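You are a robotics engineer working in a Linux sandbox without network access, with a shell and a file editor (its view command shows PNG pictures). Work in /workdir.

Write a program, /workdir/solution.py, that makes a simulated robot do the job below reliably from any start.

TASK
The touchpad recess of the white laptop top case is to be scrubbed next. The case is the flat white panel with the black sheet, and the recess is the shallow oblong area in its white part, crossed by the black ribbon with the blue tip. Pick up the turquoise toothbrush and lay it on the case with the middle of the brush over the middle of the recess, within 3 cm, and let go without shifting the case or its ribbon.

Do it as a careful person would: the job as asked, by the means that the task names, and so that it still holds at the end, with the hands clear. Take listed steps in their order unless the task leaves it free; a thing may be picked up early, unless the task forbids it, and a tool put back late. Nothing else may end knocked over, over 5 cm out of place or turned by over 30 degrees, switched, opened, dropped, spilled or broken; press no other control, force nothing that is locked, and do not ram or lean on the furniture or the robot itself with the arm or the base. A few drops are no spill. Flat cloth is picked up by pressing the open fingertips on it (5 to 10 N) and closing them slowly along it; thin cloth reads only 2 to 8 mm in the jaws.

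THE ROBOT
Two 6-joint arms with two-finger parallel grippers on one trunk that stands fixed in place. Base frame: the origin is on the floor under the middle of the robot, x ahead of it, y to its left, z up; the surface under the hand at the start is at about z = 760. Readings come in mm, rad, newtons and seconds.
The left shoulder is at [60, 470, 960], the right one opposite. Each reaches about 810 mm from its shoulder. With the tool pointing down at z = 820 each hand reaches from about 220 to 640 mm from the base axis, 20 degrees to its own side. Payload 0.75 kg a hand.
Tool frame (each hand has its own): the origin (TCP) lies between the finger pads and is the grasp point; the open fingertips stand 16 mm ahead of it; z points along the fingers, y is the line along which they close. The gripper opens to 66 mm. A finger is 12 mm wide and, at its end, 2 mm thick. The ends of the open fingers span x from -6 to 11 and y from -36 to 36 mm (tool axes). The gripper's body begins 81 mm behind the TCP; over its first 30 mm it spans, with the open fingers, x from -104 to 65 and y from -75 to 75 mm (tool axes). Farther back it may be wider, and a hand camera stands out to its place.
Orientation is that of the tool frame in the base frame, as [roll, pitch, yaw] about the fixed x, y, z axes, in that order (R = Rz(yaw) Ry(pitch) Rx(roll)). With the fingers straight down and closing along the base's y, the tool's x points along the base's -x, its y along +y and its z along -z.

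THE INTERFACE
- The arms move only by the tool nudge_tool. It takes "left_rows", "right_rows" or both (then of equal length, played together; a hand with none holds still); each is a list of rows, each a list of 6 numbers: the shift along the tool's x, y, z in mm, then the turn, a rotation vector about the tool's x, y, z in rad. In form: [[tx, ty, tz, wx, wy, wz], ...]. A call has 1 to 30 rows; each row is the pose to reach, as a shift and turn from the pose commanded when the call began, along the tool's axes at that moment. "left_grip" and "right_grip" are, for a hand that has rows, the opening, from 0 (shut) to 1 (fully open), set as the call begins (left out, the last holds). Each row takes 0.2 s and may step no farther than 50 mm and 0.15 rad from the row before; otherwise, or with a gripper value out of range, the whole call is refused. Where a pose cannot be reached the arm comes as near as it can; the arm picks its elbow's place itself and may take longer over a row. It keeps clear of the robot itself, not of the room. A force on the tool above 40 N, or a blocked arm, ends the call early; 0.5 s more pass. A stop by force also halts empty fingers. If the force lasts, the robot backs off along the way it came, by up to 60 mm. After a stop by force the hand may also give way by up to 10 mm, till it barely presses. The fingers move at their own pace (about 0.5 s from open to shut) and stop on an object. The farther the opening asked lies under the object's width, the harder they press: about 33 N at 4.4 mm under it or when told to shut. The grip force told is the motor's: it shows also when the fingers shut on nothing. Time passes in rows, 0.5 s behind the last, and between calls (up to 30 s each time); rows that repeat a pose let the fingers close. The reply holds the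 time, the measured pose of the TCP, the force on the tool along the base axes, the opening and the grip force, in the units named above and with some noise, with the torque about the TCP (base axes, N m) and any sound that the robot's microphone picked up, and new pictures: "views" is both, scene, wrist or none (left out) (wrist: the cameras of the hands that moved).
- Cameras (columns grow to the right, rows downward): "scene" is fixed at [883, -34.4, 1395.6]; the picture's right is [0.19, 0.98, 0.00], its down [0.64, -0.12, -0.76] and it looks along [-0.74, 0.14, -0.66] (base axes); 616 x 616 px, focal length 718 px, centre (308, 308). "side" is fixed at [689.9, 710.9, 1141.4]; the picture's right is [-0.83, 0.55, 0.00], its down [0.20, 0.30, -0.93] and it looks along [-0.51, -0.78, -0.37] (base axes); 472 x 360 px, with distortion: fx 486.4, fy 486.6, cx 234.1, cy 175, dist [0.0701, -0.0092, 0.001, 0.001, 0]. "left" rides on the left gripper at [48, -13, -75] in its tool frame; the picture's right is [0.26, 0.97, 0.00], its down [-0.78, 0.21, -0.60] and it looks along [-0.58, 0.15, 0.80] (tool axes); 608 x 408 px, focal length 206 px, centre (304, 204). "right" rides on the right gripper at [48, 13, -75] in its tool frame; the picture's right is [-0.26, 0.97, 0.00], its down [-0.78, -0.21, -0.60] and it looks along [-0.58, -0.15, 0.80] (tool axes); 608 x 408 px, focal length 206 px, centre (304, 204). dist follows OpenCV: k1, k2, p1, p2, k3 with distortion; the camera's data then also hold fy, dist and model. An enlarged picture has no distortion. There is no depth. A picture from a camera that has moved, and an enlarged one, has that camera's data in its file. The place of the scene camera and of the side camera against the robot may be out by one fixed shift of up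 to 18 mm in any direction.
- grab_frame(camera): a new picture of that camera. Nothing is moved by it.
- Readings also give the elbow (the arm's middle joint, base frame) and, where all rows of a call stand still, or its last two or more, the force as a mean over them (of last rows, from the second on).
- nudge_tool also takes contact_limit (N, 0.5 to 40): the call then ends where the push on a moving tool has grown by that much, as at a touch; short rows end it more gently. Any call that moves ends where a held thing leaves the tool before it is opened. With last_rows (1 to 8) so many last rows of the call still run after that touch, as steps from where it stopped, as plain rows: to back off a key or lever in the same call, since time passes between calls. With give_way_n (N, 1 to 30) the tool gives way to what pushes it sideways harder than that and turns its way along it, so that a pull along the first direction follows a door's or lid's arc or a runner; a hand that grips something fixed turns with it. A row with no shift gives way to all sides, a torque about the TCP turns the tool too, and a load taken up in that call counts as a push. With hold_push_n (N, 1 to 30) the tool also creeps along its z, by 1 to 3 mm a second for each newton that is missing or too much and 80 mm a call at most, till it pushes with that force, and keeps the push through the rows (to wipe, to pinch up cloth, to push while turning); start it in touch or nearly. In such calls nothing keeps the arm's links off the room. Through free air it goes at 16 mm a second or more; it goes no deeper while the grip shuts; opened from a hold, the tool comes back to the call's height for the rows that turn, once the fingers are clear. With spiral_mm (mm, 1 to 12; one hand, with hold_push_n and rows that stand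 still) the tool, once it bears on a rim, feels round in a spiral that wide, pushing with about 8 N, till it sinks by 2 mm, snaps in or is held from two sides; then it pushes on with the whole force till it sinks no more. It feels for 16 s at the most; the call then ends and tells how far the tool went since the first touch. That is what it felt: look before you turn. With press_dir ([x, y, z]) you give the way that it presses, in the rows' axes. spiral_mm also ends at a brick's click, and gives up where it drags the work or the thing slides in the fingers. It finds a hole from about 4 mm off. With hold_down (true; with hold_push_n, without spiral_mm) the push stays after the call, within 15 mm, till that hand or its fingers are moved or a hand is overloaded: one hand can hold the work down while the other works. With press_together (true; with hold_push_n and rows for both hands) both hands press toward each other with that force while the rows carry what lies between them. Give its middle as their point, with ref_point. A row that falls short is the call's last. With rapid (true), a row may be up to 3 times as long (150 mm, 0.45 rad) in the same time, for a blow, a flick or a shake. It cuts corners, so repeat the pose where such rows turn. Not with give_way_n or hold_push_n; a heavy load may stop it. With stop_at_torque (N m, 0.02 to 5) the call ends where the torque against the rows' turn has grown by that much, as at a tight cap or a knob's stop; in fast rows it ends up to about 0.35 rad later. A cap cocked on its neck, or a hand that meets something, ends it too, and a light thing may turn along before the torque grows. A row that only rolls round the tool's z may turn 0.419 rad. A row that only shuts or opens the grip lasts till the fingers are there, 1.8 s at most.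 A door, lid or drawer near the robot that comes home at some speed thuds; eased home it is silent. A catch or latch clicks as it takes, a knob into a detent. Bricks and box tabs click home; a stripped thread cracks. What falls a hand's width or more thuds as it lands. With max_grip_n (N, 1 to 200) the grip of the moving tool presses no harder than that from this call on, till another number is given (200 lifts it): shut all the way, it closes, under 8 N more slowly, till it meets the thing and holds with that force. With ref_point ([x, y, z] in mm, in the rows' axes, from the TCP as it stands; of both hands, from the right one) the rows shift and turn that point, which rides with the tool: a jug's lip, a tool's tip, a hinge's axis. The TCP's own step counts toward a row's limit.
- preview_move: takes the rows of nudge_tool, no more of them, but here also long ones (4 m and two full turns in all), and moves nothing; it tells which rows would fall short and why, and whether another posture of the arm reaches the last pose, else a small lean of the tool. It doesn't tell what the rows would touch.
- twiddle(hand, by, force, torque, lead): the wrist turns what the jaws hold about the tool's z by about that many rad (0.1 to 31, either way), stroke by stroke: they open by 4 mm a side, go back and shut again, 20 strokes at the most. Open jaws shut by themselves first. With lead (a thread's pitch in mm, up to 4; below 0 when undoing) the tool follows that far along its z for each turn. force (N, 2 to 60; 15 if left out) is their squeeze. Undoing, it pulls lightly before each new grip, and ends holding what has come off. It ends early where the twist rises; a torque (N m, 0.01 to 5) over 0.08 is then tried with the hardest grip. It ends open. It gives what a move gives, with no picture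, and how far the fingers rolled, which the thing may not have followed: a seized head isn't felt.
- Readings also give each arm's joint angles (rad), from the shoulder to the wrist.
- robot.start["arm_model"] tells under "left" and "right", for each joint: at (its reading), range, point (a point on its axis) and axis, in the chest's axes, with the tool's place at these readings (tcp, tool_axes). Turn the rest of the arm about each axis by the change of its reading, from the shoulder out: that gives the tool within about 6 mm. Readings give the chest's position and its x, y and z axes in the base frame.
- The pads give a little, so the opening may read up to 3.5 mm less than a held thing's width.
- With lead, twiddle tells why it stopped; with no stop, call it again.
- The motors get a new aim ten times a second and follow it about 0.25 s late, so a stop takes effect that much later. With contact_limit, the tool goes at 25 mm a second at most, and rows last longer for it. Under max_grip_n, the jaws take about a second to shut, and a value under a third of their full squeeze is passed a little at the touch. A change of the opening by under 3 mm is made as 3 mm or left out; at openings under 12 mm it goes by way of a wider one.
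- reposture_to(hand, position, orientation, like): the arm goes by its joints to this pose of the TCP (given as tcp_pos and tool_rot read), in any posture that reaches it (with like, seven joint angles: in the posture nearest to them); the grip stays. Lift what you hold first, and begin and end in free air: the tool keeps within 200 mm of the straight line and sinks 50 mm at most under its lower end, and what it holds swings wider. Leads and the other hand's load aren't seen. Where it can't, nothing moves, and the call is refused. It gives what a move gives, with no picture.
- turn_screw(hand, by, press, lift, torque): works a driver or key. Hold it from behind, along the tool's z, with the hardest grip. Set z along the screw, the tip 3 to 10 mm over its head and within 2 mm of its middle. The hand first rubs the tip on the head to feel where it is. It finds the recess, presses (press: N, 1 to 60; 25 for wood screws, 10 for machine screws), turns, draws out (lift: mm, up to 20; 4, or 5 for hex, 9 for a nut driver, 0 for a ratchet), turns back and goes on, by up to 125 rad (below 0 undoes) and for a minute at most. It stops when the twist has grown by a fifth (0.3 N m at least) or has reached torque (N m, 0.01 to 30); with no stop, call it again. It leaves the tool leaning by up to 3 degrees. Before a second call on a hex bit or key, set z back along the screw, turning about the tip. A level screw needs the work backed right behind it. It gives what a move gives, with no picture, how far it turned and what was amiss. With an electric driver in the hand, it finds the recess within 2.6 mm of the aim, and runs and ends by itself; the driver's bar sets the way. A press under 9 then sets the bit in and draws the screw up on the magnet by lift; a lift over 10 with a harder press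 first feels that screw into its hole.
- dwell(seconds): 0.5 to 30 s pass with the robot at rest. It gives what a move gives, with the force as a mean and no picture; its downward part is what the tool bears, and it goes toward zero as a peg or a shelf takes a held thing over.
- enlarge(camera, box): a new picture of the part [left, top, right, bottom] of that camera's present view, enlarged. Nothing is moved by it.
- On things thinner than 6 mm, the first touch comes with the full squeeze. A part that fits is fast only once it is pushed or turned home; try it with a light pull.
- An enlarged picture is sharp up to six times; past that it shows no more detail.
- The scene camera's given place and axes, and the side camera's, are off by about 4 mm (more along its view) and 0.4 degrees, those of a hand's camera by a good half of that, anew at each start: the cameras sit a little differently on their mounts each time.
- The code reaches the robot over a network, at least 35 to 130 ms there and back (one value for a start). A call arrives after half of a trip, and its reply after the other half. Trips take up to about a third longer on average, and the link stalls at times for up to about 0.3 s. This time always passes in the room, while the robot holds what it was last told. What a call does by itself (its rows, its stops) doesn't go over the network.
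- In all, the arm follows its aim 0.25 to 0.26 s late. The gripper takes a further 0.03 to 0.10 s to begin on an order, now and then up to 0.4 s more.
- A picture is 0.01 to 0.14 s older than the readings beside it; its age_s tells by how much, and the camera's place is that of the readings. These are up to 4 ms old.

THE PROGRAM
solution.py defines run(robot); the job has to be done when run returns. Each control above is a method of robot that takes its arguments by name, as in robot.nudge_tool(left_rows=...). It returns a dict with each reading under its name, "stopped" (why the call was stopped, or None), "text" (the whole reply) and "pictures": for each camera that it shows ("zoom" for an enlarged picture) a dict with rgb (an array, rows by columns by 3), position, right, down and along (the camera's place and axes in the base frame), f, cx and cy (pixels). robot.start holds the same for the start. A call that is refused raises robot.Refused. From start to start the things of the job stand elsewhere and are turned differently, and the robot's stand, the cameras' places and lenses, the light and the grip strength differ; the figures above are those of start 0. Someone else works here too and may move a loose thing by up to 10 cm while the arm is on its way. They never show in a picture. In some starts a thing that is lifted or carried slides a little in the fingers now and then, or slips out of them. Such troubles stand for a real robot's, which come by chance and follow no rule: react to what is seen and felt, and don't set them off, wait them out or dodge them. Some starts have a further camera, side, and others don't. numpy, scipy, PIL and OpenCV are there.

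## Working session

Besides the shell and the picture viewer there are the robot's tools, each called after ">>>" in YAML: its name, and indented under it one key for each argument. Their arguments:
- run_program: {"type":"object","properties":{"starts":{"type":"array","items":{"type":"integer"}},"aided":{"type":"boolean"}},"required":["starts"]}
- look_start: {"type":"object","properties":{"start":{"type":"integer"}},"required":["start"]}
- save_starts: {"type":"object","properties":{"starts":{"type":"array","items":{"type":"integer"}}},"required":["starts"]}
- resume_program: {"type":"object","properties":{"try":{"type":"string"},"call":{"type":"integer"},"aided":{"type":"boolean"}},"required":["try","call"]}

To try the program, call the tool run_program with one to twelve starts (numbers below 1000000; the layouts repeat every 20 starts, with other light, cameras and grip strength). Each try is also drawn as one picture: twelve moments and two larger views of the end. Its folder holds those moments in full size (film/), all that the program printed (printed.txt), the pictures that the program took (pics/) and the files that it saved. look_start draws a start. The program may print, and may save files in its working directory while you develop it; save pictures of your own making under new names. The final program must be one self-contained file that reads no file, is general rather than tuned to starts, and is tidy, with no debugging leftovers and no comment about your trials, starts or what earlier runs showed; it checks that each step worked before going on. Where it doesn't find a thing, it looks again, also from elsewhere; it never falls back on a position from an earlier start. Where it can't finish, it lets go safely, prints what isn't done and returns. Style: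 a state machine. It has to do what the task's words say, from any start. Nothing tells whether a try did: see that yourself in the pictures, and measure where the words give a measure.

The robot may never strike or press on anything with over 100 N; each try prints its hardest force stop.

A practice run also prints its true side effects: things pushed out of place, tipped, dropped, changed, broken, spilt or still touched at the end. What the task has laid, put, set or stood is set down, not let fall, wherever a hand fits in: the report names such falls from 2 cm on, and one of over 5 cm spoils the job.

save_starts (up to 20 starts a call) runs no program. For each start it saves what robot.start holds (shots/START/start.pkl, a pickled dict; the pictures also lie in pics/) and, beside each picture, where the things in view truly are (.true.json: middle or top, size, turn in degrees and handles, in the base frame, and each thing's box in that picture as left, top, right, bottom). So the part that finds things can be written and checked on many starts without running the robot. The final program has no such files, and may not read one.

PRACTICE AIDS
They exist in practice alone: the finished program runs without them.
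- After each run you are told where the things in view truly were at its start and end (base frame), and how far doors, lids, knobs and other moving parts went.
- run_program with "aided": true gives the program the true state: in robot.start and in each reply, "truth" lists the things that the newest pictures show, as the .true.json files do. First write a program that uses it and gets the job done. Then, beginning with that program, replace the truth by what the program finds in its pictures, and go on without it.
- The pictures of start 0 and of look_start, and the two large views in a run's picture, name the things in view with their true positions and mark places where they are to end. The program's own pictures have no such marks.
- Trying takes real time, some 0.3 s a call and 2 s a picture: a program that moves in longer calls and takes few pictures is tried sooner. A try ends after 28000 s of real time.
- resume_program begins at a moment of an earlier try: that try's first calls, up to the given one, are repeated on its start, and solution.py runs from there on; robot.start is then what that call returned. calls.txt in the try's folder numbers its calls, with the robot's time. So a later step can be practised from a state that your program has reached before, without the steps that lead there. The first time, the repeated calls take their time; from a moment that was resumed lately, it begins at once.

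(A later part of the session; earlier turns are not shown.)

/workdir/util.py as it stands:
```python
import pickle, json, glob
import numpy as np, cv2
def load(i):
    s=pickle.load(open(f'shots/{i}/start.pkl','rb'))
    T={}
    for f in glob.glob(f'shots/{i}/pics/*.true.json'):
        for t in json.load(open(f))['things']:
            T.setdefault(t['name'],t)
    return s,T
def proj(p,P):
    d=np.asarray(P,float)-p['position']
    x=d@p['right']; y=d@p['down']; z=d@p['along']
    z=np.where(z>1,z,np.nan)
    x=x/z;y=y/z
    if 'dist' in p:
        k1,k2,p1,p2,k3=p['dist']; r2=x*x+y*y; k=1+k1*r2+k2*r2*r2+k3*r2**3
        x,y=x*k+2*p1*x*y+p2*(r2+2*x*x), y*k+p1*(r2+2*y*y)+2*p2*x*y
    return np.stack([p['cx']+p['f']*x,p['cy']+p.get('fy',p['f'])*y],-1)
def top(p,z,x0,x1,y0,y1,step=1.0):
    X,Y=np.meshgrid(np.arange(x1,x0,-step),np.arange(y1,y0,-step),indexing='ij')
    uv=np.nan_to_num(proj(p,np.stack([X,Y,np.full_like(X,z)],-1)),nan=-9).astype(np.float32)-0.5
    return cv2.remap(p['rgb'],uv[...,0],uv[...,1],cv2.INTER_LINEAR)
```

View /workdir/pics/m_top.png

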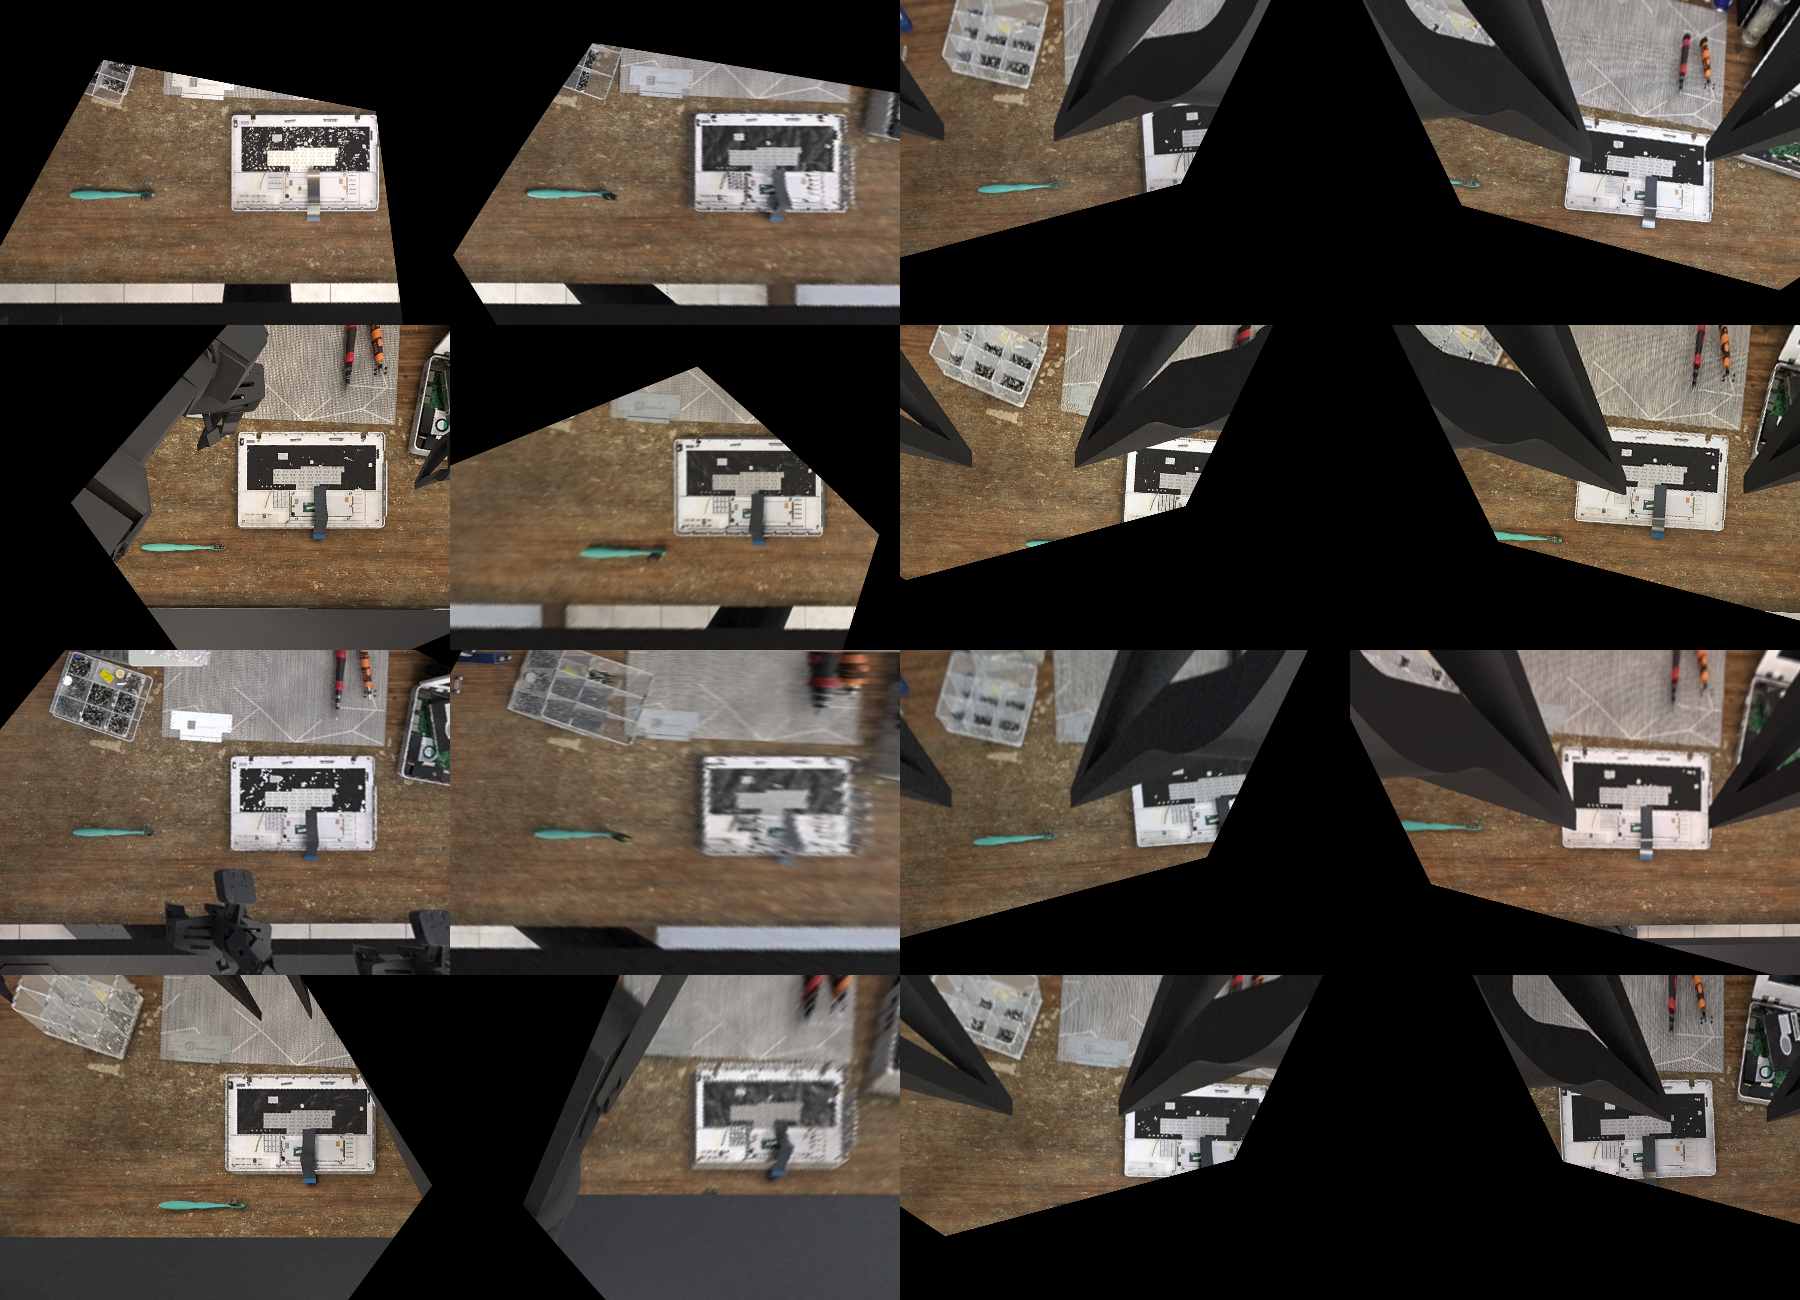

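```bash
cd /workdir; cat > solution.py <<'E'
import numpy as np, pickle
from scipy.spatial.transform import Rotation as Rot

def down(yaw):
    c,s=np.cos(yaw),np.sin(yaw)
    return np.array([[c,s,0],[s,-c,0],[0,0,-1.]])

class X:
    def __init__(s,robot):
        s.r=robot; s.last=robot.start; s.log=[]
        s.cmd={h:s.pose(h) for h in ('left','right')}
    def pose(s,h):
        return np.array(s.last[h+'_tcp_pos']),Rot.from_euler('xyz',s.last[h+'_tool_rot']).as_matrix()
    def keep(s,tag,r):
        s.last={**s.last,**r}
        s.log.append((tag,{k:v for k,v in r.items()}))
    def go(s,h,p,R,step=30,tail=1,tag='',**kw):
        p0,R0=s.cmd[h]
        d=R0.T@(np.array(p)-p0); w=Rot.from_matrix(R0.T@R).as_rotvec()
        n=max(1,int(np.ceil(max(np.linalg.norm(d)/step,np.linalg.norm(w)/0.12))))
        rows=[list(np.r_[d,w]*min(1,(k+1)/n)) for k in range(n+tail)]
        r=s.r.nudge_tool(**{h+'_rows':rows},**kw)
        s.keep(tag,r); s.cmd[h]=(np.array(p,float),R)
        q,Q=s.pose(h)
        print(tag,h,'t',r['time_s'],'cmd',np.round(p,1),'err',np.round(q-p,1),'rot',np.round(np.degrees(Rot.from_matrix(Q@R.T).as_rotvec()),1),'F',r[h+'_wrist_force'],'open',r[h+'_opening'],r[h+'_grasp_force'],r['stopped'])
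        return r

def thing(r,n):
    for t in r['truth'] if isinstance(r['truth'],list) else r['truth']['things']:
        if t['name']==n: return t

def run(robot):
    x=X(robot)
    print(type(robot.start['truth']), [a for a in dir(robot) if not a.startswith('_')])
    b=np.array(thing(robot.start,'old toothbrush')['centre'])
    g=np.array(thing(robot.start,'touchpad recess')['top'])
    r=robot.enlarge(camera='scene',box=[410,330,560,480]); x.keep('zb',r); print(r['text'])
    r=robot.enlarge(camera='scene',box=[40,380,240,580]); x.keep('zc',r)
    print(robot.preview_move(left_rows=[[0,0,10,0,0,0]])['text'])
    print(robot.preview_move(left_rows=[[0,-500,200,0,0,0]])['text'])
    R=down(np.pi/2)
    x.go('right',[g[0],g[1]+30,900],R,views='wrist',tag='r900')
    x.go('right',[g[0],g[1]+30,830],R,views='wrist',tag='r830')
    x.go('right',[350,-200,980],R,tag='rup')
    r=x.go('left',[b[0],b[1]+30,900],R,views='both',tag='l900'); print(r['text'])
    x.go('left',[b[0],b[1]+30,850],R,views='wrist',tag='l850')
    x.go('left',[b[0],b[1]+30,810],R,views='both',tag='l810')
    for z in range(800,755,-4):
        x.go('left',[b[0],b[1]+30,z],R,tail=2,tag=f'l{z}')
    x.go('left',[b[0],b[1]+30,760],R,views='both',tag='lend')
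    x.go('left',[b[0],b[1]+30,850],R,views='wrist',tag='l850')
    pickle.dump(x.log,open('log.pkl','wb'))
E
```

```text
(no output)
```

>>> run_program:
  starts: [0]
  aided: true

```text
start 0: the program ran to its end; ended at 29 s after 24 calls; force stops 1, the hardest at 45 N; side effects: none; picture: runs/002_start0/film.png
truly, at the start (base frame, mm): old toothbrush middle [381.0, 280.0, 768.0], turned -90.0 degrees; touchpad recess top [398.0, -121.0, 767.0], turned -90.0 degrees; keyboard ribbon middle [381.0, -116.0, 769.0], its own corners [[330.0, -104.0, 766.0], [330.0, -128.0, 766.0], [433.0, -128.0, 768.0], [433.0, -104.0, 768.0]], 100% lying open; laptop top case middle [446.0, -99.0, 767.0], turned -90.0 degrees; wide head screw middle [598.0, 295.0, 766.0], turned -90.0 degrees; screw tray middle [663.0, 310.0, 776.0], turned -109.0 degrees; touchpad bracket middle [598.0, 102.0, 762.0], turned -94.0 degrees; coin cell middle [691.0, 373.0, 766.0], turned -90.0 degrees; memory module middle [790.0, 270.0, 868.0], turned -93.0 degrees; laptop fan middle [549.0, -348.0, 772.0], turned to -0.0 degrees (shut 0.0, open 360.0); top tower drawer middle [815.0, 265.0, 967.0], slid to 0.0 (shut 0.0, open 95.0); fourth tower drawer middle [815.0, 263.0, 920.0], slid to 0.0 (shut 0.0, open 95.0); memory module middle [815.0, 270.0, 915.0], turned -85.0 degrees; antistatic wrap middle [822.0, 232.0, 993.0], its own corners [[770.0, 321.0, 1005.0], [733.0, 187.0, 961.0], [872.0, 169.0, 933.0], [908.0, 294.0, 995.0]], 70% lying open; drawer tower middle [815.0, 262.0, 881.0], turned -90.0 degrees; pink pry tool middle [769.0, 245.0, 774.0], turned -90.0 degrees
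truly, at the end (base frame, mm): old toothbrush middle [381.0, 280.0, 768.0], turned -90.0 degrees; touchpad recess top [398.0, -121.0, 767.0], turned -90.0 degrees; keyboard ribbon middle [381.0, -116.0, 769.0], its own corners [[330.0, -104.0, 766.0], [330.0, -128.0, 766.0], [433.0, -128.0, 768.0], [433.0, -104.0, 768.0]], 100% lying open; wide head screw middle [598.0, 295.0, 766.0], turned -90.0 degrees; wide head screw middle [613.0, 344.0, 766.0], turned -90.0 degrees; laptop top case middle [446.0, -99.0, 767.0], turned -90.0 degrees; screw tray middle [663.0, 310.0, 776.0], turned -109.0 degrees; laptop fan middle [549.0, -348.0, 772.0], turned to -0.0 degrees (shut 0.0, open 360.0); touchpad bracket middle [598.0, 102.0, 762.0], turned -94.0 degrees; vibration motor middle [686.0, 264.0, 767.0], turned -177.0 degrees; yellow warning plate middle [700.0, 293.0, 765.0], turned -132.0 degrees; buzzer disc middle [704.0, 266.0, 765.0], turned -91.0 degrees; hard drive middle [604.0, -382.0, 778.0], turned -78.0 degrees; opened laptop middle [567.0, -443.0, 769.0], turned -100.0 degrees; red precision screwdriver middle [691.0, -171.0, 769.0], turned 86.0 degrees; orange precision screwdriver middle [709.0, -226.0, 768.0], turned 99.0 degrees
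truly, parts that move: laptop fan turns from 0 (shut) to 360 (open) degrees: -0 at the start, -0 to -0 on the way, -0 at the end; top tower drawer slides from 0 (shut) to 95 (open) mm: 0 at the start, 0 to 0 on the way, 0 at the end; fourth tower drawer slides from 0 (shut) to 95 (open) mm: 0 at the start, 0 to 0 on the way, 0 at the end; laptop lid turns from 0 (shut) to 130 (open) degrees: 108.5 at the start, 108.5 to 108.5 on the way, 108.5 at the end
_pos: [350.1, -198.2, 976.7]
right_tool_rot: [-3.133, 0.005, 1.569]
right_wrist_force: [10.0, 9.9, -1.4]
right_torque: [0.23, -0.3, -0.03]
right_opening: 65.9
right_grasp_force: 0.1
right_joint angles: [0.75, 0.164, 0.0, 1.641, 0.003, 1.346, 2.321]
right_elbow: [139.0, -396.1, 1245.9]
left joints allow a turn about the tool's z of: [1.92, -4.014]
chest position: [0.0, 0.1, 960.0]
chest axes: [[1.0, 0.0, 0.0], [0.0, 1.0, 0.0], [0.0, 0.0, 1.0]]
l850 left t 12.2 cmd [381. 310. 850.] err [ 3.4 -4.3  6.1] rot [-0.5 -1.1  0.1] F [1.8, -2.2, 7.7] open 65.9 0.1 None
l810 left t 13.3 cmd [381. 310. 810.] err [ 4.2 -4.   7.1] rot [-0.5 -1.   0.1] F [2.4, -2.2, 7.4] open 65.9 0.2 None
l800 left t 14.5 cmd [381. 310. 800.] err [ 1.8 -2.8  7. ] rot [-0.5 -1.   0.1] F [3.5, -1.1, 6.5] open 65.9 0.0 None
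l796 left t 15.7 cmd [381. 310. 796.] err [ 1.6 -2.6  6.5] rot [-0.4 -0.9  0.1] F [-0.1, -0.7, 5.3] open 65.9 0.0 None
l792 left t 16.8 cmd [381. 310. 792.] err [ 2.1 -2.8  6.5] rot [-0.5 -0.9  0. ] F [1.0, -0.5, 5.8] open 65.9 0.0 None
l788 left t 18.0 cmd [381. 310. 788.] err [ 2.1 -2.7  6.4] rot [-0.4 -0.9  0. ] F [-0.1, -1.2, 6.1] open 65.9 0.0 None
l784 left t 19.2 cmd [381. 310. 784.] err [ 2.8 -2.9  6.8] rot [-0.5 -1.   0.1] F [1.7, -2.3, 6.2] open 65.9 0.1 None
l780 left t 20.3 cmd [381. 310. 780.] err [ 2.8 -3.   6.7] rot [-0.5 -1.   0.1] F [-0.9, -1.1, 6.6] open 65.9 0.0 None
l776 left t 21.5 cmd [381. 310. 776.] err [ 2.8 -2.6  6.6] rot [-0.4 -0.9  0.1] F [1.6, -1.0, 6.7] open 65.9 0.0 None
l772 left t 22.6 cmd [381. 310. 772.] err [ 3.1 -2.9  6. ] rot [-0.5 -0.9  0.1] F [1.1, -0.3, 6.5] open 65.9 0.1 None
l768 left t 23.8 cmd [381. 310. 768.] err [ 3.1 -2.9  8.9] rot [-0.4 -1.   0. ] F [-1.6, 1.5, 16.8] open 65.9 0.1 None
l764 left t 25.0 cmd [381. 310. 764.] err [ 3.2 -3.  12.7] rot [-0.5 -1.  -0.2] F [-4.1, 1.7, 28.5] open 65.9 0.2 None
l760 left t 26.1 cmd [381. 310. 760.] err [ 3.3 -3.1 16.6] rot [-0.5 -1.1 -0.3] F [-7.1, 4.3, 35.8] open 65.9 0.4 None
l756 left t 27.1 cmd [381. 310. 756.] err [ 3.1 -3.3 21. ] rot [-0.6 -1.  -0.7] F [3.4, -1.5, 5.6] open 65.9 0.1 stopped in row 3 (left hand): the force on the tool passed its limit at 45 N (the readings are from after the stop); the commanded pose is now the measured one
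lend left t 28.1 cmd [381. 310. 760.] err [ 2.2 -2.8 17.1] rot [-0.5 -0.7 -0.7] F [-0.3, -0.2, -4.3] open 65.9 0.1 None
l850 left t 29.5 cmd [381. 310. 850.] err [-3.   1.2  7.8] rot [ 0.1  0.4 -0.5] F [-0.8, 1.4, -10.3] open 65.9 0.0 None
```

```bash
cd /workdir; ls runs/002_start0 runs/002_start0/pics | head -80; head -c 3800 runs/002_start0/printed.txt
```

```text
runs/002_start0:
calls.txt
film
film.png
log.pkl
pics
printed.txt
solution.py

runs/002_start0/pics:
000_left.json
000_left.png
000_right.json
000_right.png
000_scene.json
000_scene.png
000_side.json
000_side.png
001_zoom.json
001_zoom.png
002_zoom.json
002_zoom.png
005_right.json
005_right.png
006_right.json
006_right.png
009_left.json
009_left.png
009_scene.json
009_scene.png
010_left.json
010_left.png
011_left.json
011_left.png
011_scene.json
011_scene.png
026_left.json
026_left.png
026_scene.json
026_scene.png
027_left.json
027_left.png
<class 'list'> ['Refused', 'start']
4.11 times; it has an f, cx and cy of its own
every row is in reach
left hand would fall short: row 1 (row 1: the arm would meet the other arm; short by 278.0 mm and 0.0 rad; no clear posture reaches the last pose from here)
r900 right t 3.9 cmd [398. -91. 900.] err [-0.7  2.  11. ] rot [ 0.9 -0.6  0.6] F [1.9, 1.8, 5.8] open 65.9 0.1 None
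r830 right t 5.2 cmd [398. -91. 830.] err [-0.2  3.4 11.4] rot [ 0.9 -0.5  0.5] F [2.3, 2.8, 5.2] open 65.9 0.1 None
rup right t 7.4 cmd [ 350 -200  980] err [ 0.6  2.6 -3.4] rot [-0.2  0.5 -0.1] F [12.2, 13.0, -0.3] open 65.9 0.2 None
l900 left t 11.0 cmd [381. 310. 900.] err [ 2.6 -3.9  8.3] rot [-0.5 -1.1  0.1] F [1.3, -1.6, 7.6] open 65.9 0.0 None
time_s: 11.0
left_tcp_pos: [383.6, 306.1, 908.3]
left_tool_rot: [3.122, 0.009, 1.572]
left_wrist_force: [1.3, -1.6, 7.6]
left_torque: [0.13, 0.34, 0.05]
left_opening: 65.9
left_grasp_force: 0.0
left_joint angles: [0.469, 0.119, 0.0, 1.948, -0.002, 1.054, -1.1]
left_elbow: [143.9, 427.0, 1250.9]
right_tcp_pos: [350.1, -198.2, 976.7]
right_tool_rot: [-3.133, 0.005, 1.569]
right_wrist_force: [10.0, 9.9, -1.4]
right_torque: [0.23, -0.3, -0.03]
right_opening: 65.9
right_grasp_force: 0.1
right_joint angles: [0.75, 0.164, 0.0, 1.641, 0.003, 1.346, 2.321]
right_elbow: [139.0, -396.1, 1245.9]
left joints allow a turn about the tool's z of: [1.92, -4.014]
chest position: [0.0, 0.1, 960.0]
chest axes: [[1.0, 0.0, 0.0], [0.0, 1.0, 0.0], [0.0, 0.0, 1.0]]
l850 left t 12.2 cmd [381. 310. 850.] err [ 3.4 -4.3  6.1] rot [-0.5 -1.1  0.1] F [1.8, -2.2, 7.7] open 65.9 0.1 None
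l810 left t 13.3 cmd [381. 310. 810.] err [ 4.2 -4.   7.1] rot [-0.5 -1.   0.1] F [2.4, -2.2, 7.4] open 65.9 0.2 None
l800 left t 14.5 cmd [381. 310. 800.] err [ 1.8 -2.8  7. ] rot [-0.5 -1.   0.1] F [3.5, -1.1, 6.5] open 65.9 0.0 None
l796 left t 15.7 cmd [381. 310. 796.] err [ 1.6 -2.6  6.5] rot [-0.4 -0.9  0.1] F [-0.1, -0.7, 5.3] open 65.9 0.0 None
l792 left t 16.8 cmd [381. 310. 792.] err [ 2.1 -2.8  6.5] rot [-0.5 -0.9  0. ] F [1.0, -0.5, 5.8] open 65.9 0.0 None
l788 left t 18.0 cmd [381. 310. 788.] err [ 2.1 -2.7  6.4] rot [-0.4 -0.9  0. ] F [-0.1, -1.2, 6.1] open 65.9 0.0 None
l784 left t 19.2 cmd [381. 310. 784.] err [ 2.8 -2.9  6.8] rot [-0.5 -1.   0.1] F [1.7, -2.3, 6.2] open 65.9 0.1 None
l780 left t 20.3 cmd [381. 310. 780.] err [ 2.8 -3.   6.7] rot [-0.5 -1.   0.1] F [-0.9, -1.1, 6.6] open 65.9 0.0 None
l776 left t 21.5 cmd [381. 310. 776.] err [ 2.8 -2.6  6.6] rot [-0.4 -0.9  0.1] F [1.6, -1.0, 6.7] open 65.9 0.0 None
l772 left t 22.6 cmd [381. 310. 772.] err [ 3.1 -2.9  6. ] rot [-0.5 -0.9  0.1] F [1.1, -0.3, 6.5] open 65.9 0.1 None
l768 left t 23.8 cmd [381. 310. 768.] err [ 3.1 -2.9  8.9] rot [-0.4 -1.   0. ] F [-1.6, 1.5, 16.8] open 65.9 0.1 None
l764 left t 25.0 cmd [381. 310. 764.] err [ 3.2 -3.  12.7] rot [-0.5 -1.  -0.2] F [-4.1, 1.7, 28.5] open 65.9 0.2 None
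l760 left t 26.1 cmd [381. 310. 760.] err [ 3.3 -3.1 16.6] rot [-0.5 -1.1 -0.3] F [-7.1, 4.3, 35.8] open 65.9 0.4 None
l756 left t 27.1 cmd [381. 310. 756.] err [ 3.1 -3.3 21. ] rot [-0.6 -1.  -0.7] F [3.4, -1.5, 5.6] open 65.9 0.1 stopped in row 3 (left hand): the force on the tool passed its limit at 45 N (the readings are from after the stop); the commanded pose is now the measured one
lend left t 28.1 cmd [381. 310. 760.] err [ 2.2 -2.8 17.1] rot [-0.5 -0.7 -0.7] F [-0.3, -0.2, -4.3] open 65.9 0.1 None
l850 left t 29.5 cmd [381. 310. 850.] err [-3.   1.2  7.8] rot [ 0.1  0.4 -0.5] F [-0.8, 1.4, -10.3] open 65.9 0.0 None
```

```bash
cd /workdir; cat > mont.py <<'E'
import sys
from PIL import Image
out=sys.argv[1]; cols=int(sys.argv[2]); fs=sys.argv[3:]
ims=[Image.open(f).convert('RGB') for f in fs]
rows=[ims[i:i+cols] for i in range(0,len(ims),cols)]
W=max(sum(i.width for i in r) for r in rows); H=sum(max(i.height for i in r) for r in rows)
im=Image.new('RGB',(W,H)); y=0
for r in rows:
    x=0
    for i in r: im.paste(i,(x,y)); x+=i.width
    y+=max(i.height for i in r)
im.save(out)
E
P=runs/002_start0/pics; python3 mont.py pics/a.png 3 $P/001_zoom.png $P/002_zoom.png $P/026_scene.png $P/005_right.png $P/006_right.png $P/009_left.png $P/010_left.png $P/011_left.png $P/026_left.png
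```

```text
(no output)
```

View /workdir/pics/a.png

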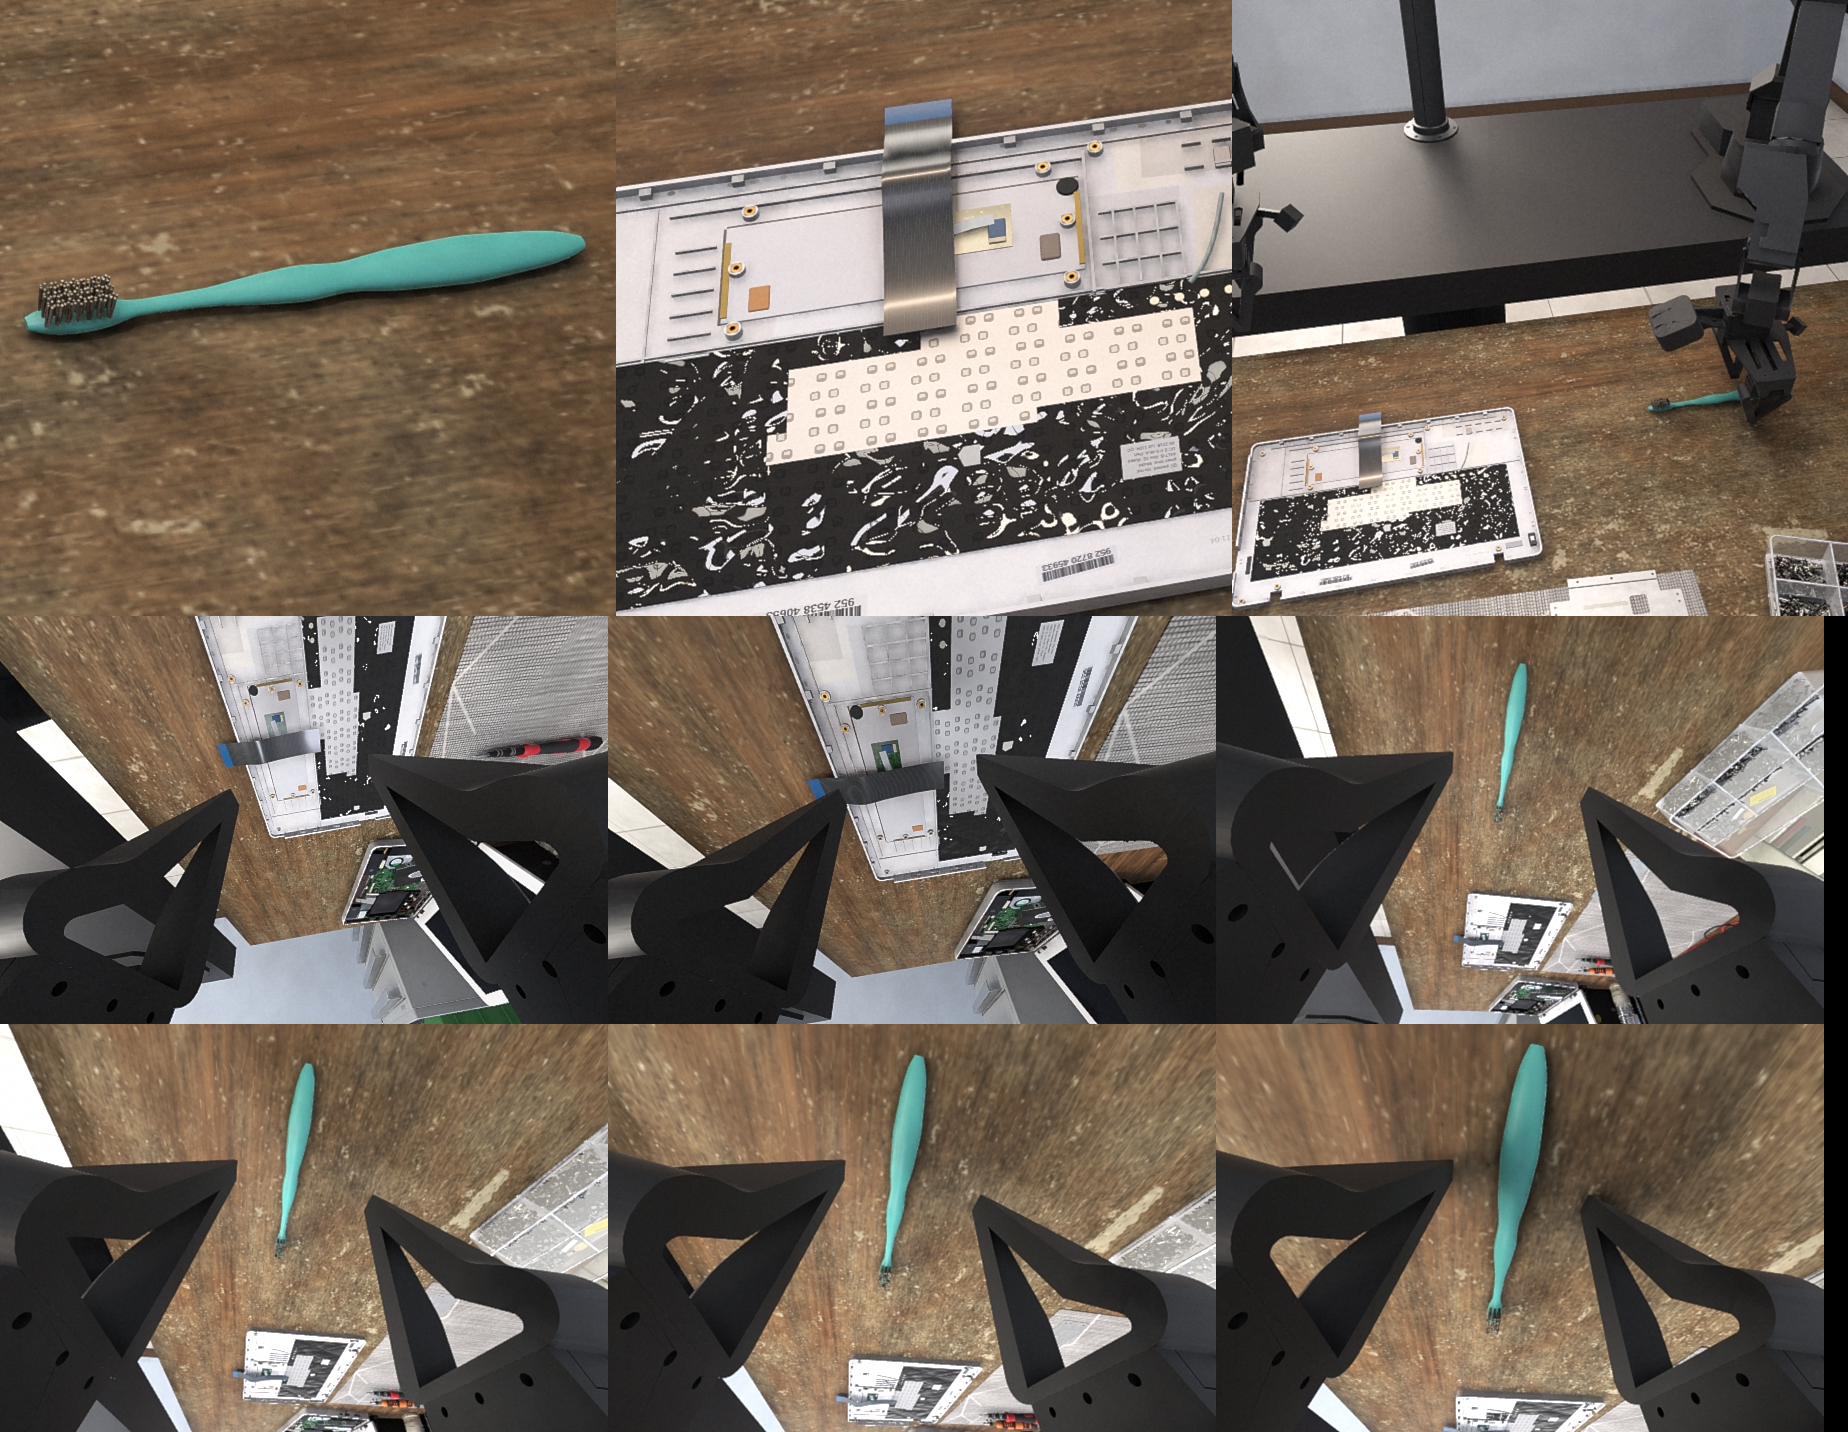

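```bash
cd /workdir; cat > m1.py <<'E'
from util import *
from PIL import Image, ImageDraw
ims=[]
for i in (6,8):
    s,T=load(i); c=T['laptop top case']['centre']
    im=top(s['pictures']['scene'],767,c[0]-130,c[0]+130,c[1]-180,c[1]+180,0.4)
    im=Image.fromarray(im); d=ImageDraw.Draw(im)
    for y in range(-180,181,20):
        px=(180-y)/0.4; d.line([(px,0),(px,12)],fill='yellow'); d.text((px+2,12),str(y),fill='yellow')
    for x in range(-120,121,20):
        px=(130-x)/0.4; d.line([(0,px),(12,px)],fill='yellow'); d.text((14,px-4),str(x),fill='yellow')
    ims.append(np.array(im))
log=pickle.load(open('runs/002_start0/log.pkl','rb'))
z=log[0][1]['pictures']['zoom']
b=top(z,765,381-30,381+30,280-100,280+100,200/1800)
Image.fromarray(np.vstack([np.hstack(ims),b[:,:1800]])).save('pics/a.png')
print({k:v for k,v in z.items() if k!='rgb'})
E
python3 m1.py
```

```text
{'position': array([ 883. ,  -34.4, 1395.6]), 'right': array([0.1854, 0.9827, 0.    ]), 'down': array([ 0.6437, -0.1214, -0.7556]), 'along': array([-0.7425,  0.1401, -0.655 ]), 'f': 2948.6, 'cx': -418.9, 'cy': -90.3, 'age_s': 0.039}
```

View /workdir/pics/a.png

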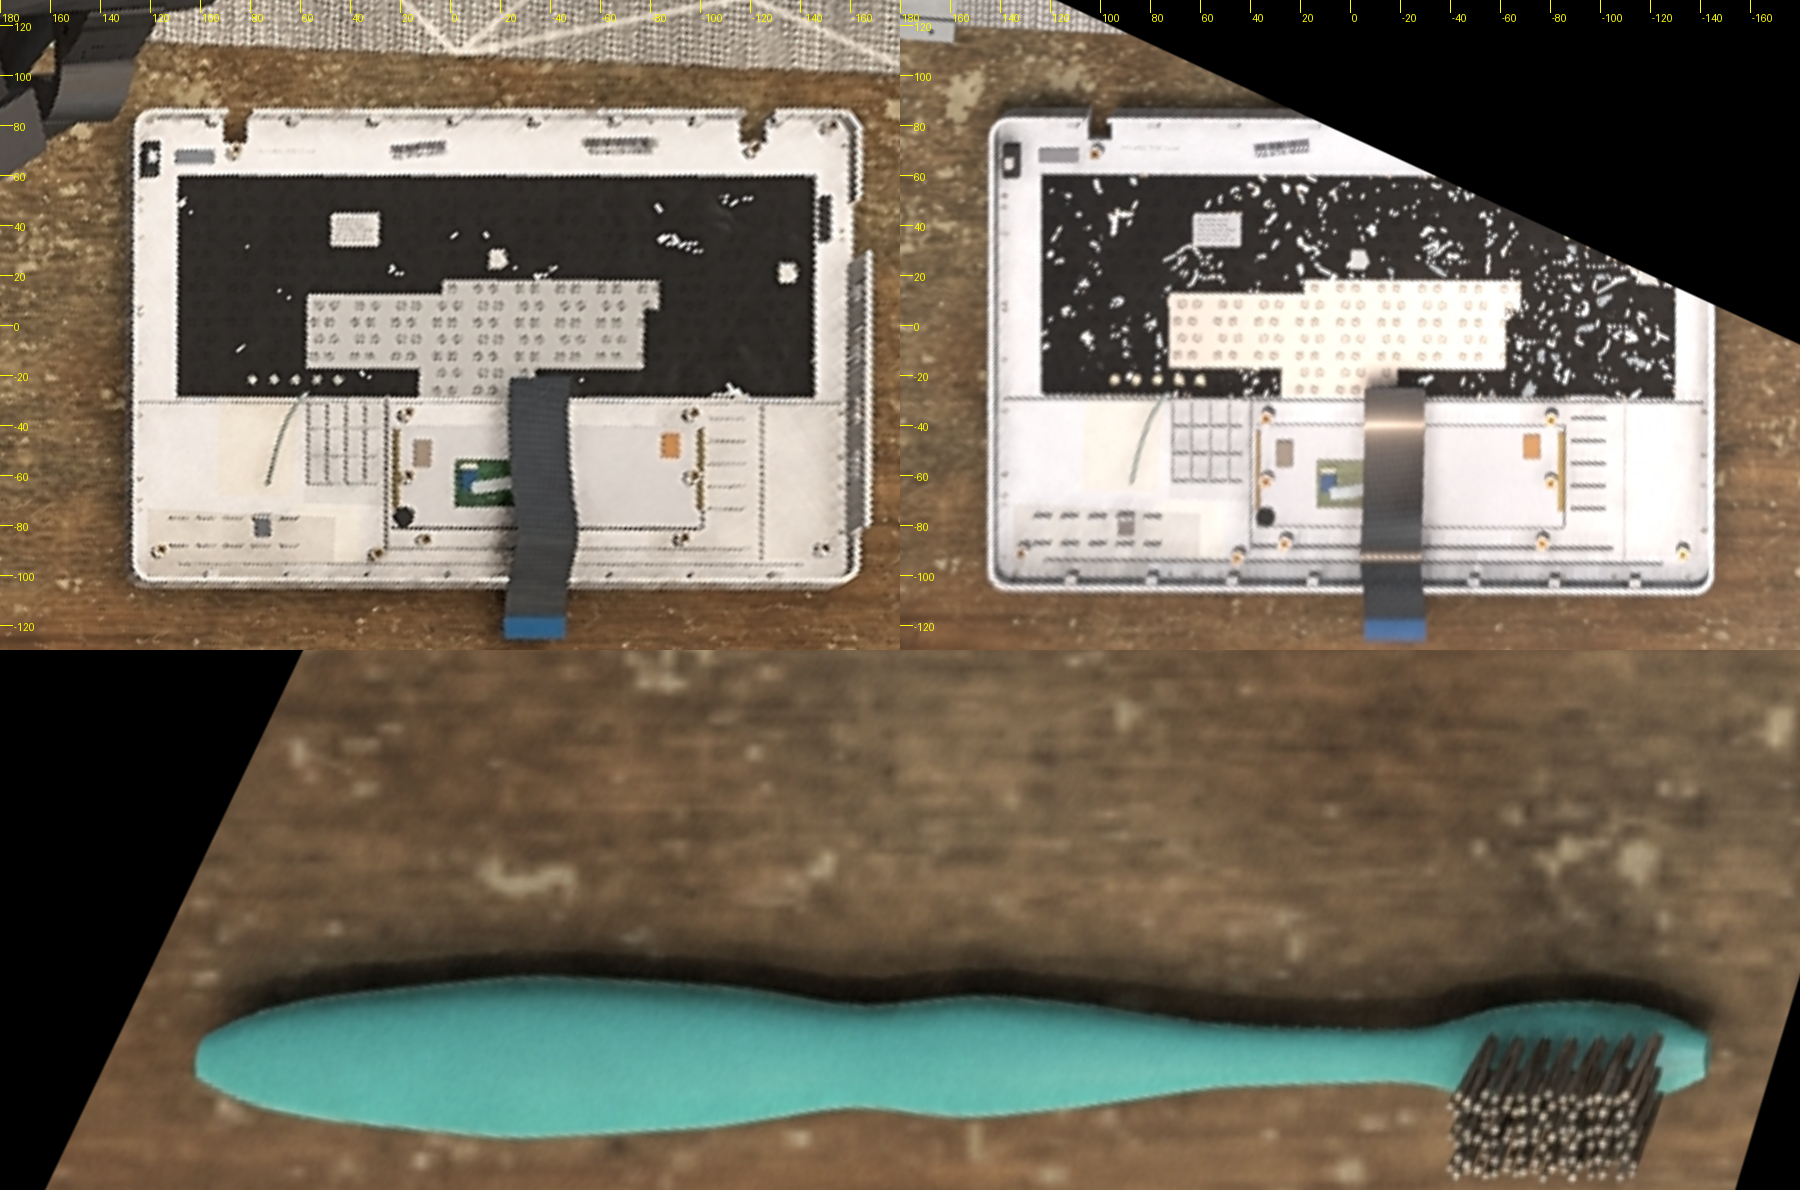

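```bash
cd /workdir; cat > solution.py <<'E'
import numpy as np, pickle
from scipy.spatial.transform import Rotation as Rot

def down(yaw):
    c,s=np.cos(yaw),np.sin(yaw)
    return np.array([[c,s,0],[s,-c,0],[0,0,-1.]])

class X:
    def __init__(s,robot):
        s.r=robot; s.last=dict(robot.start); s.log=[]; s.T={}
        s.cmd={h:s.pose(h) for h in ('left','right')}
        s.keep('start',robot.start)
    def pose(s,h):
        return np.array(s.last[h+'_tcp_pos']),Rot.from_euler('xyz',s.last[h+'_tool_rot']).as_matrix()
    def keep(s,tag,r):
        s.last={**s.last,**r}
        for t in r.get('truth') or []: s.T[t['name']]=t
        if r.get('pictures'): s.log.append((tag,{**s.last,'T':dict(s.T)}))
    def go(s,h,p,R,step=30,tail=1,tag='',grip=None,**kw):
        p0,R0=s.cmd[h]
        d=R0.T@(np.array(p)-p0); w=Rot.from_matrix(R0.T@R).as_rotvec()
        n=max(1,int(np.ceil(max(np.linalg.norm(d)/step,np.linalg.norm(w)/0.12))))
        rows=[list(np.r_[d,w]*min(1,(k+1)/n)) for k in range(n+tail)]
        if grip is not None: kw[h+'_grip']=grip
        r=s.r.nudge_tool(**{h+'_rows':rows},**kw)
        s.keep(tag,r); s.cmd[h]=(np.array(p,float),R)
        q,Q=s.pose(h)
        if r['stopped']: s.cmd[h]=(q,Q)
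        b=s.T['old toothbrush']
        print(tag,h[0],'t',r['time_s'],'at',np.round(q,1),'err',np.round(q-p,1),'F',r[h+'_wrist_force'],'o',r[h+'_opening'],r[h+'_grasp_force'],r['stopped'] or '', (b['centre'],b['yaw'],b['tilt']) if r.get('pictures') else '')
        return r
    def by(s,h,d,**kw):
        p,R=s.cmd[h]; return s.go(h,p+d,R,**kw)
    def to(s,h,p,**kw):
        return s.by(h,np.array(p)-s.pose(h)[0],**kw)
    def touch(s,h,step=2,n=14,thr=1.3):
        lags=[s.pose(h)[0][2]-s.cmd[h][0][2]]
        for k in range(n):
            s.by(h,[0,0,-step],tail=2,tag='touch')
            lag=s.pose(h)[0][2]-s.cmd[h][0][2]
            if lag-np.median(lags)>thr: break
            lags.append(lag)
        return s.pose(h)[0][2]
    def rise(s,h,z):
        for k in range(12):
            if s.pose(h)[0][2]>=z: break
            s.by(h,[0,0,2 if k else 6],tail=1,tag='rise')

def leg(x,h,dest,zs):
    R=down(np.pi/2)
    b=np.array(x.T['old toothbrush']['centre'])+[0,44,0]
    x.go(h,[b[0],b[1],870],R,views='both',tag='hover')
    for k in range(3):
        b=np.array(x.T['old toothbrush']['centre'])+[0,44,0]
        x.to(h,[b[0],b[1],[835,805,790][k]],views='wrist',tag='near')
    z=x.touch(h)
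    x.rise(h,z+0.8)
    x.by(h,[0,0,0],views='wrist',tag='pre')
    x.by(h,[0,0,0],grip=0,tail=4,views='wrist',tag='grip')
    zg=x.pose(h)[0][2]
    x.by(h,[0,0,32],step=10,views='wrist',tag='lift')
    p=x.cmd[h][0]
    x.go(h,[dest[0],dest[1],p[2]],R,step=20,views='both',tag='carry')
    x.to(h,[dest[0],dest[1],zg+zs+12],step=10,views='wrist',tag='aim')
    z=x.touch(h,step=1.5)
    x.by(h,[0,0,0],views='wrist',tag='down')
    x.by(h,[0,0,4],tag='unload')
    x.by(h,[0,0,0],grip=0.45,tail=3,views='wrist',tag='release')
    x.by(h,[0,0,40],step=10,tag='up')
    x.by(h,[0,0,50],grip=1,views='both',tag='check')

def run(robot):
    x=X(robot)
    g=np.array(x.T['touchpad recess']['top'])
    x.go('right',[300,-300,980],down(np.pi*0.75),tag='park')
    leg(x,'left',[g[0]-110,20],0)
    x.go('left',[300,300,980],down(np.pi*0.75),tag='park',views='both')
    leg(x,'right',[g[0],g[1]+44],7)
    x.go('right',[300,-300,980],down(np.pi*0.75),tag='park',views='both')
    pickle.dump(x.log,open('log.pkl','wb'))
E
```

```text
(no output)
```

>>> run_program:
  starts: [8]
  aided: true

```text
start 8: the program ran to its end; ended at 110 s after 82 calls; force stops 0; side effects: none; picture: runs/003_start8/film.png
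truly, at the start (base frame, mm): old toothbrush middle [343.0, 208.0, 768.0], turned -90.0 degrees; touchpad recess top [448.0, -71.0, 767.0], turned -90.0 degrees; keyboard ribbon middle [431.0, -66.0, 769.0], its own corners [[380.0, -54.0, 766.0], [380.0, -78.0, 766.0], [483.0, -78.0, 768.0], [483.0, -54.0, 768.0]], 100% lying open; laptop top case middle [496.0, -49.0, 767.0], turned -90.0 degrees; touchpad bracket middle [648.0, 152.0, 762.0], turned -94.0 degrees
truly, at the end (base frame, mm): old toothbrush middle [450.0, -64.0, 774.0], turned -91.0 degrees; touchpad recess top [448.0, -71.0, 767.0], turned -90.0 degrees; keyboard ribbon middle [432.0, -66.0, 768.0], its own corners [[380.0, -54.0, 768.0], [380.0, -78.0, 768.0], [483.0, -78.0, 768.0], [483.0, -54.0, 768.0]], 100% lying open; opened laptop middle [617.0, -393.0, 769.0], turned -100.0 degrees; laptop top case middle [496.0, -49.0, 767.0], turned -90.0 degrees; hard drive middle [654.0, -332.0, 778.0], turned -78.0 degrees; touchpad bracket middle [648.0, 152.0, 762.0], turned -94.0 degrees
truly, parts that move: laptop fan turns from 0 (shut) to 360 (open) degrees: -0 at the start, -0 to -0 on the way, -0 at the end
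0 0.0  
rise r t 78.5 at [336.8   6.  778.1] err [ 0.4 -1.5 -5.2] F [-3.5, -5.7, -1.5] o 66.0 0.0  
rise r t 79.4 at [336.7   5.1 778.4] err [ 0.3 -2.4 -6.9] F [-2.7, -5.9, -2.7] o 66.0 0.0  
pre r t 80.4 at [336.7   5.2 778.6] err [ 0.3 -2.3 -6.7] F [-2.9, -6.1, -2.3] o 66.0 0.1  ([339.0, -34.0, 768.0], -87.0, 0)
grip r t 82.7 at [336.    5.1 779.3] err [-0.4 -2.4 -6. ] F [-5.3, -7.3, 0.0] o 14.4 32.6  ([339.0, -33.0, 768.0], -90.0, 0)
lift r t 84.3 at [334.3   2.1 796.3] err [ -2.1  -5.4 -21. ] F [-0.5, 0.1, -8.6] o 14.4 32.5  ([336.0, -37.0, 779.0], -91.0, 8)
carry r t 86.3 at [447.9 -24.2 823. ] err [-0.1  2.8  5.7] F [-21.9, -23.7, 0.3] o 14.4 33.1  ([448.0, -62.0, 804.0], -91.0, 10)
aim r t 87.6 at [449.3 -24.4 803.2] err [ 1.2  5.4 10.6] F [2.5, 4.2, 5.7] o 14.4 33.4  ([450.0, -62.0, 785.0], -91.0, 9)
touch r t 88.8 at [448.7 -25.2 799. ] err [0.6 4.6 7.9] F [3.4, 6.1, 5.3] o 14.4 32.4  
touch r t 90.0 at [448.5 -25.4 797.2] err [0.4 4.4 7.6] F [-4.0, -3.8, 5.6] o 14.4 32.8  
touch r t 91.1 at [449.1 -25.3 796.7] err [1.  4.5 8.6] F [0.8, 1.7, 4.7] o 14.4 33.0  
touch r t 92.3 at [448.3 -25.9 793.1] err [0.2 3.9 6.5] F [-14.7, -15.6, 3.7] o 14.4 32.9  
touch r t 93.4 at [448.7 -26.3 790.9] err [0.6 3.5 5.8] F [5.8, 8.0, 4.5] o 14.4 32.8  
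touch r t 94.6 at [448.7 -26.5 790.6] err [0.6 3.3 7. ] F [-15.1, -15.6, 4.0] o 14.4 32.7  
touch r t 95.8 at [448.4 -26.3 789.3] err [0.3 3.5 7.2] F [-10.8, -11.9, 5.2] o 14.4 32.9  
touch r t 96.9 at [448.9 -25.8 789. ] err [0.8 4.  8.4] F [-1.5, -0.7, 5.1] o 14.4 32.8  
touch r t 98.1 at [449.1 -25.9 787.7] err [1.  3.9 8.6] F [-2.1, -2.1, 5.3] o 14.4 33.2  
touch r t 99.2 at [449.5 -25.9 786.2] err [1.4 3.9 8.6] F [0.3, -0.1, 5.8] o 14.4 33.1  
touch r t 100.4 at [449.5 -25.9 785.9] err [1.4 3.9 9.8] F [-3.2, -2.9, 7.2] o 14.4 33.3  
down r t 101.4 at [449.5 -25.9 785.9] err [1.4 3.9 9.8] F [-3.3, -4.2, 6.7] o 14.4 32.9  ([449.0, -64.0, 774.0], -92.0, 1)
unload r t 102.3 at [449.5 -25.9 786. ] err [1.4 3.9 5.9] F [-8.1, -8.5, 4.8] o 14.4 32.9  
release r t 103.9 at [449.8 -26.5 785.6] err [1.7 3.3 5.5] F [-1.8, -2.5, 3.6] o 29.6 0.0  ([450.0, -64.0, 774.0], -91.0, 6)
up r t 105.5 at [443.3 -33.5 796.3] err [ -4.8  -3.7 -23.8] F [0.5, -0.8, -9.2] o 29.6 0.1  
check r t 106.6 at [445.5 -31.3 851.2] err [ -2.6  -1.5 -18.9] F [-3.6, -3.8, -6.4] o 66.0 0.0  ([450.0, -64.0, 774.0], -91.0, 6)
park r t 109.6 at [ 303.3 -299.8  977.1] err [ 3.3  0.2 -2.9] F [11.7, 9.4, 0.0] o 66.0 0.0  ([450.0, -64.0, 774.0], -91.0, 6)
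```

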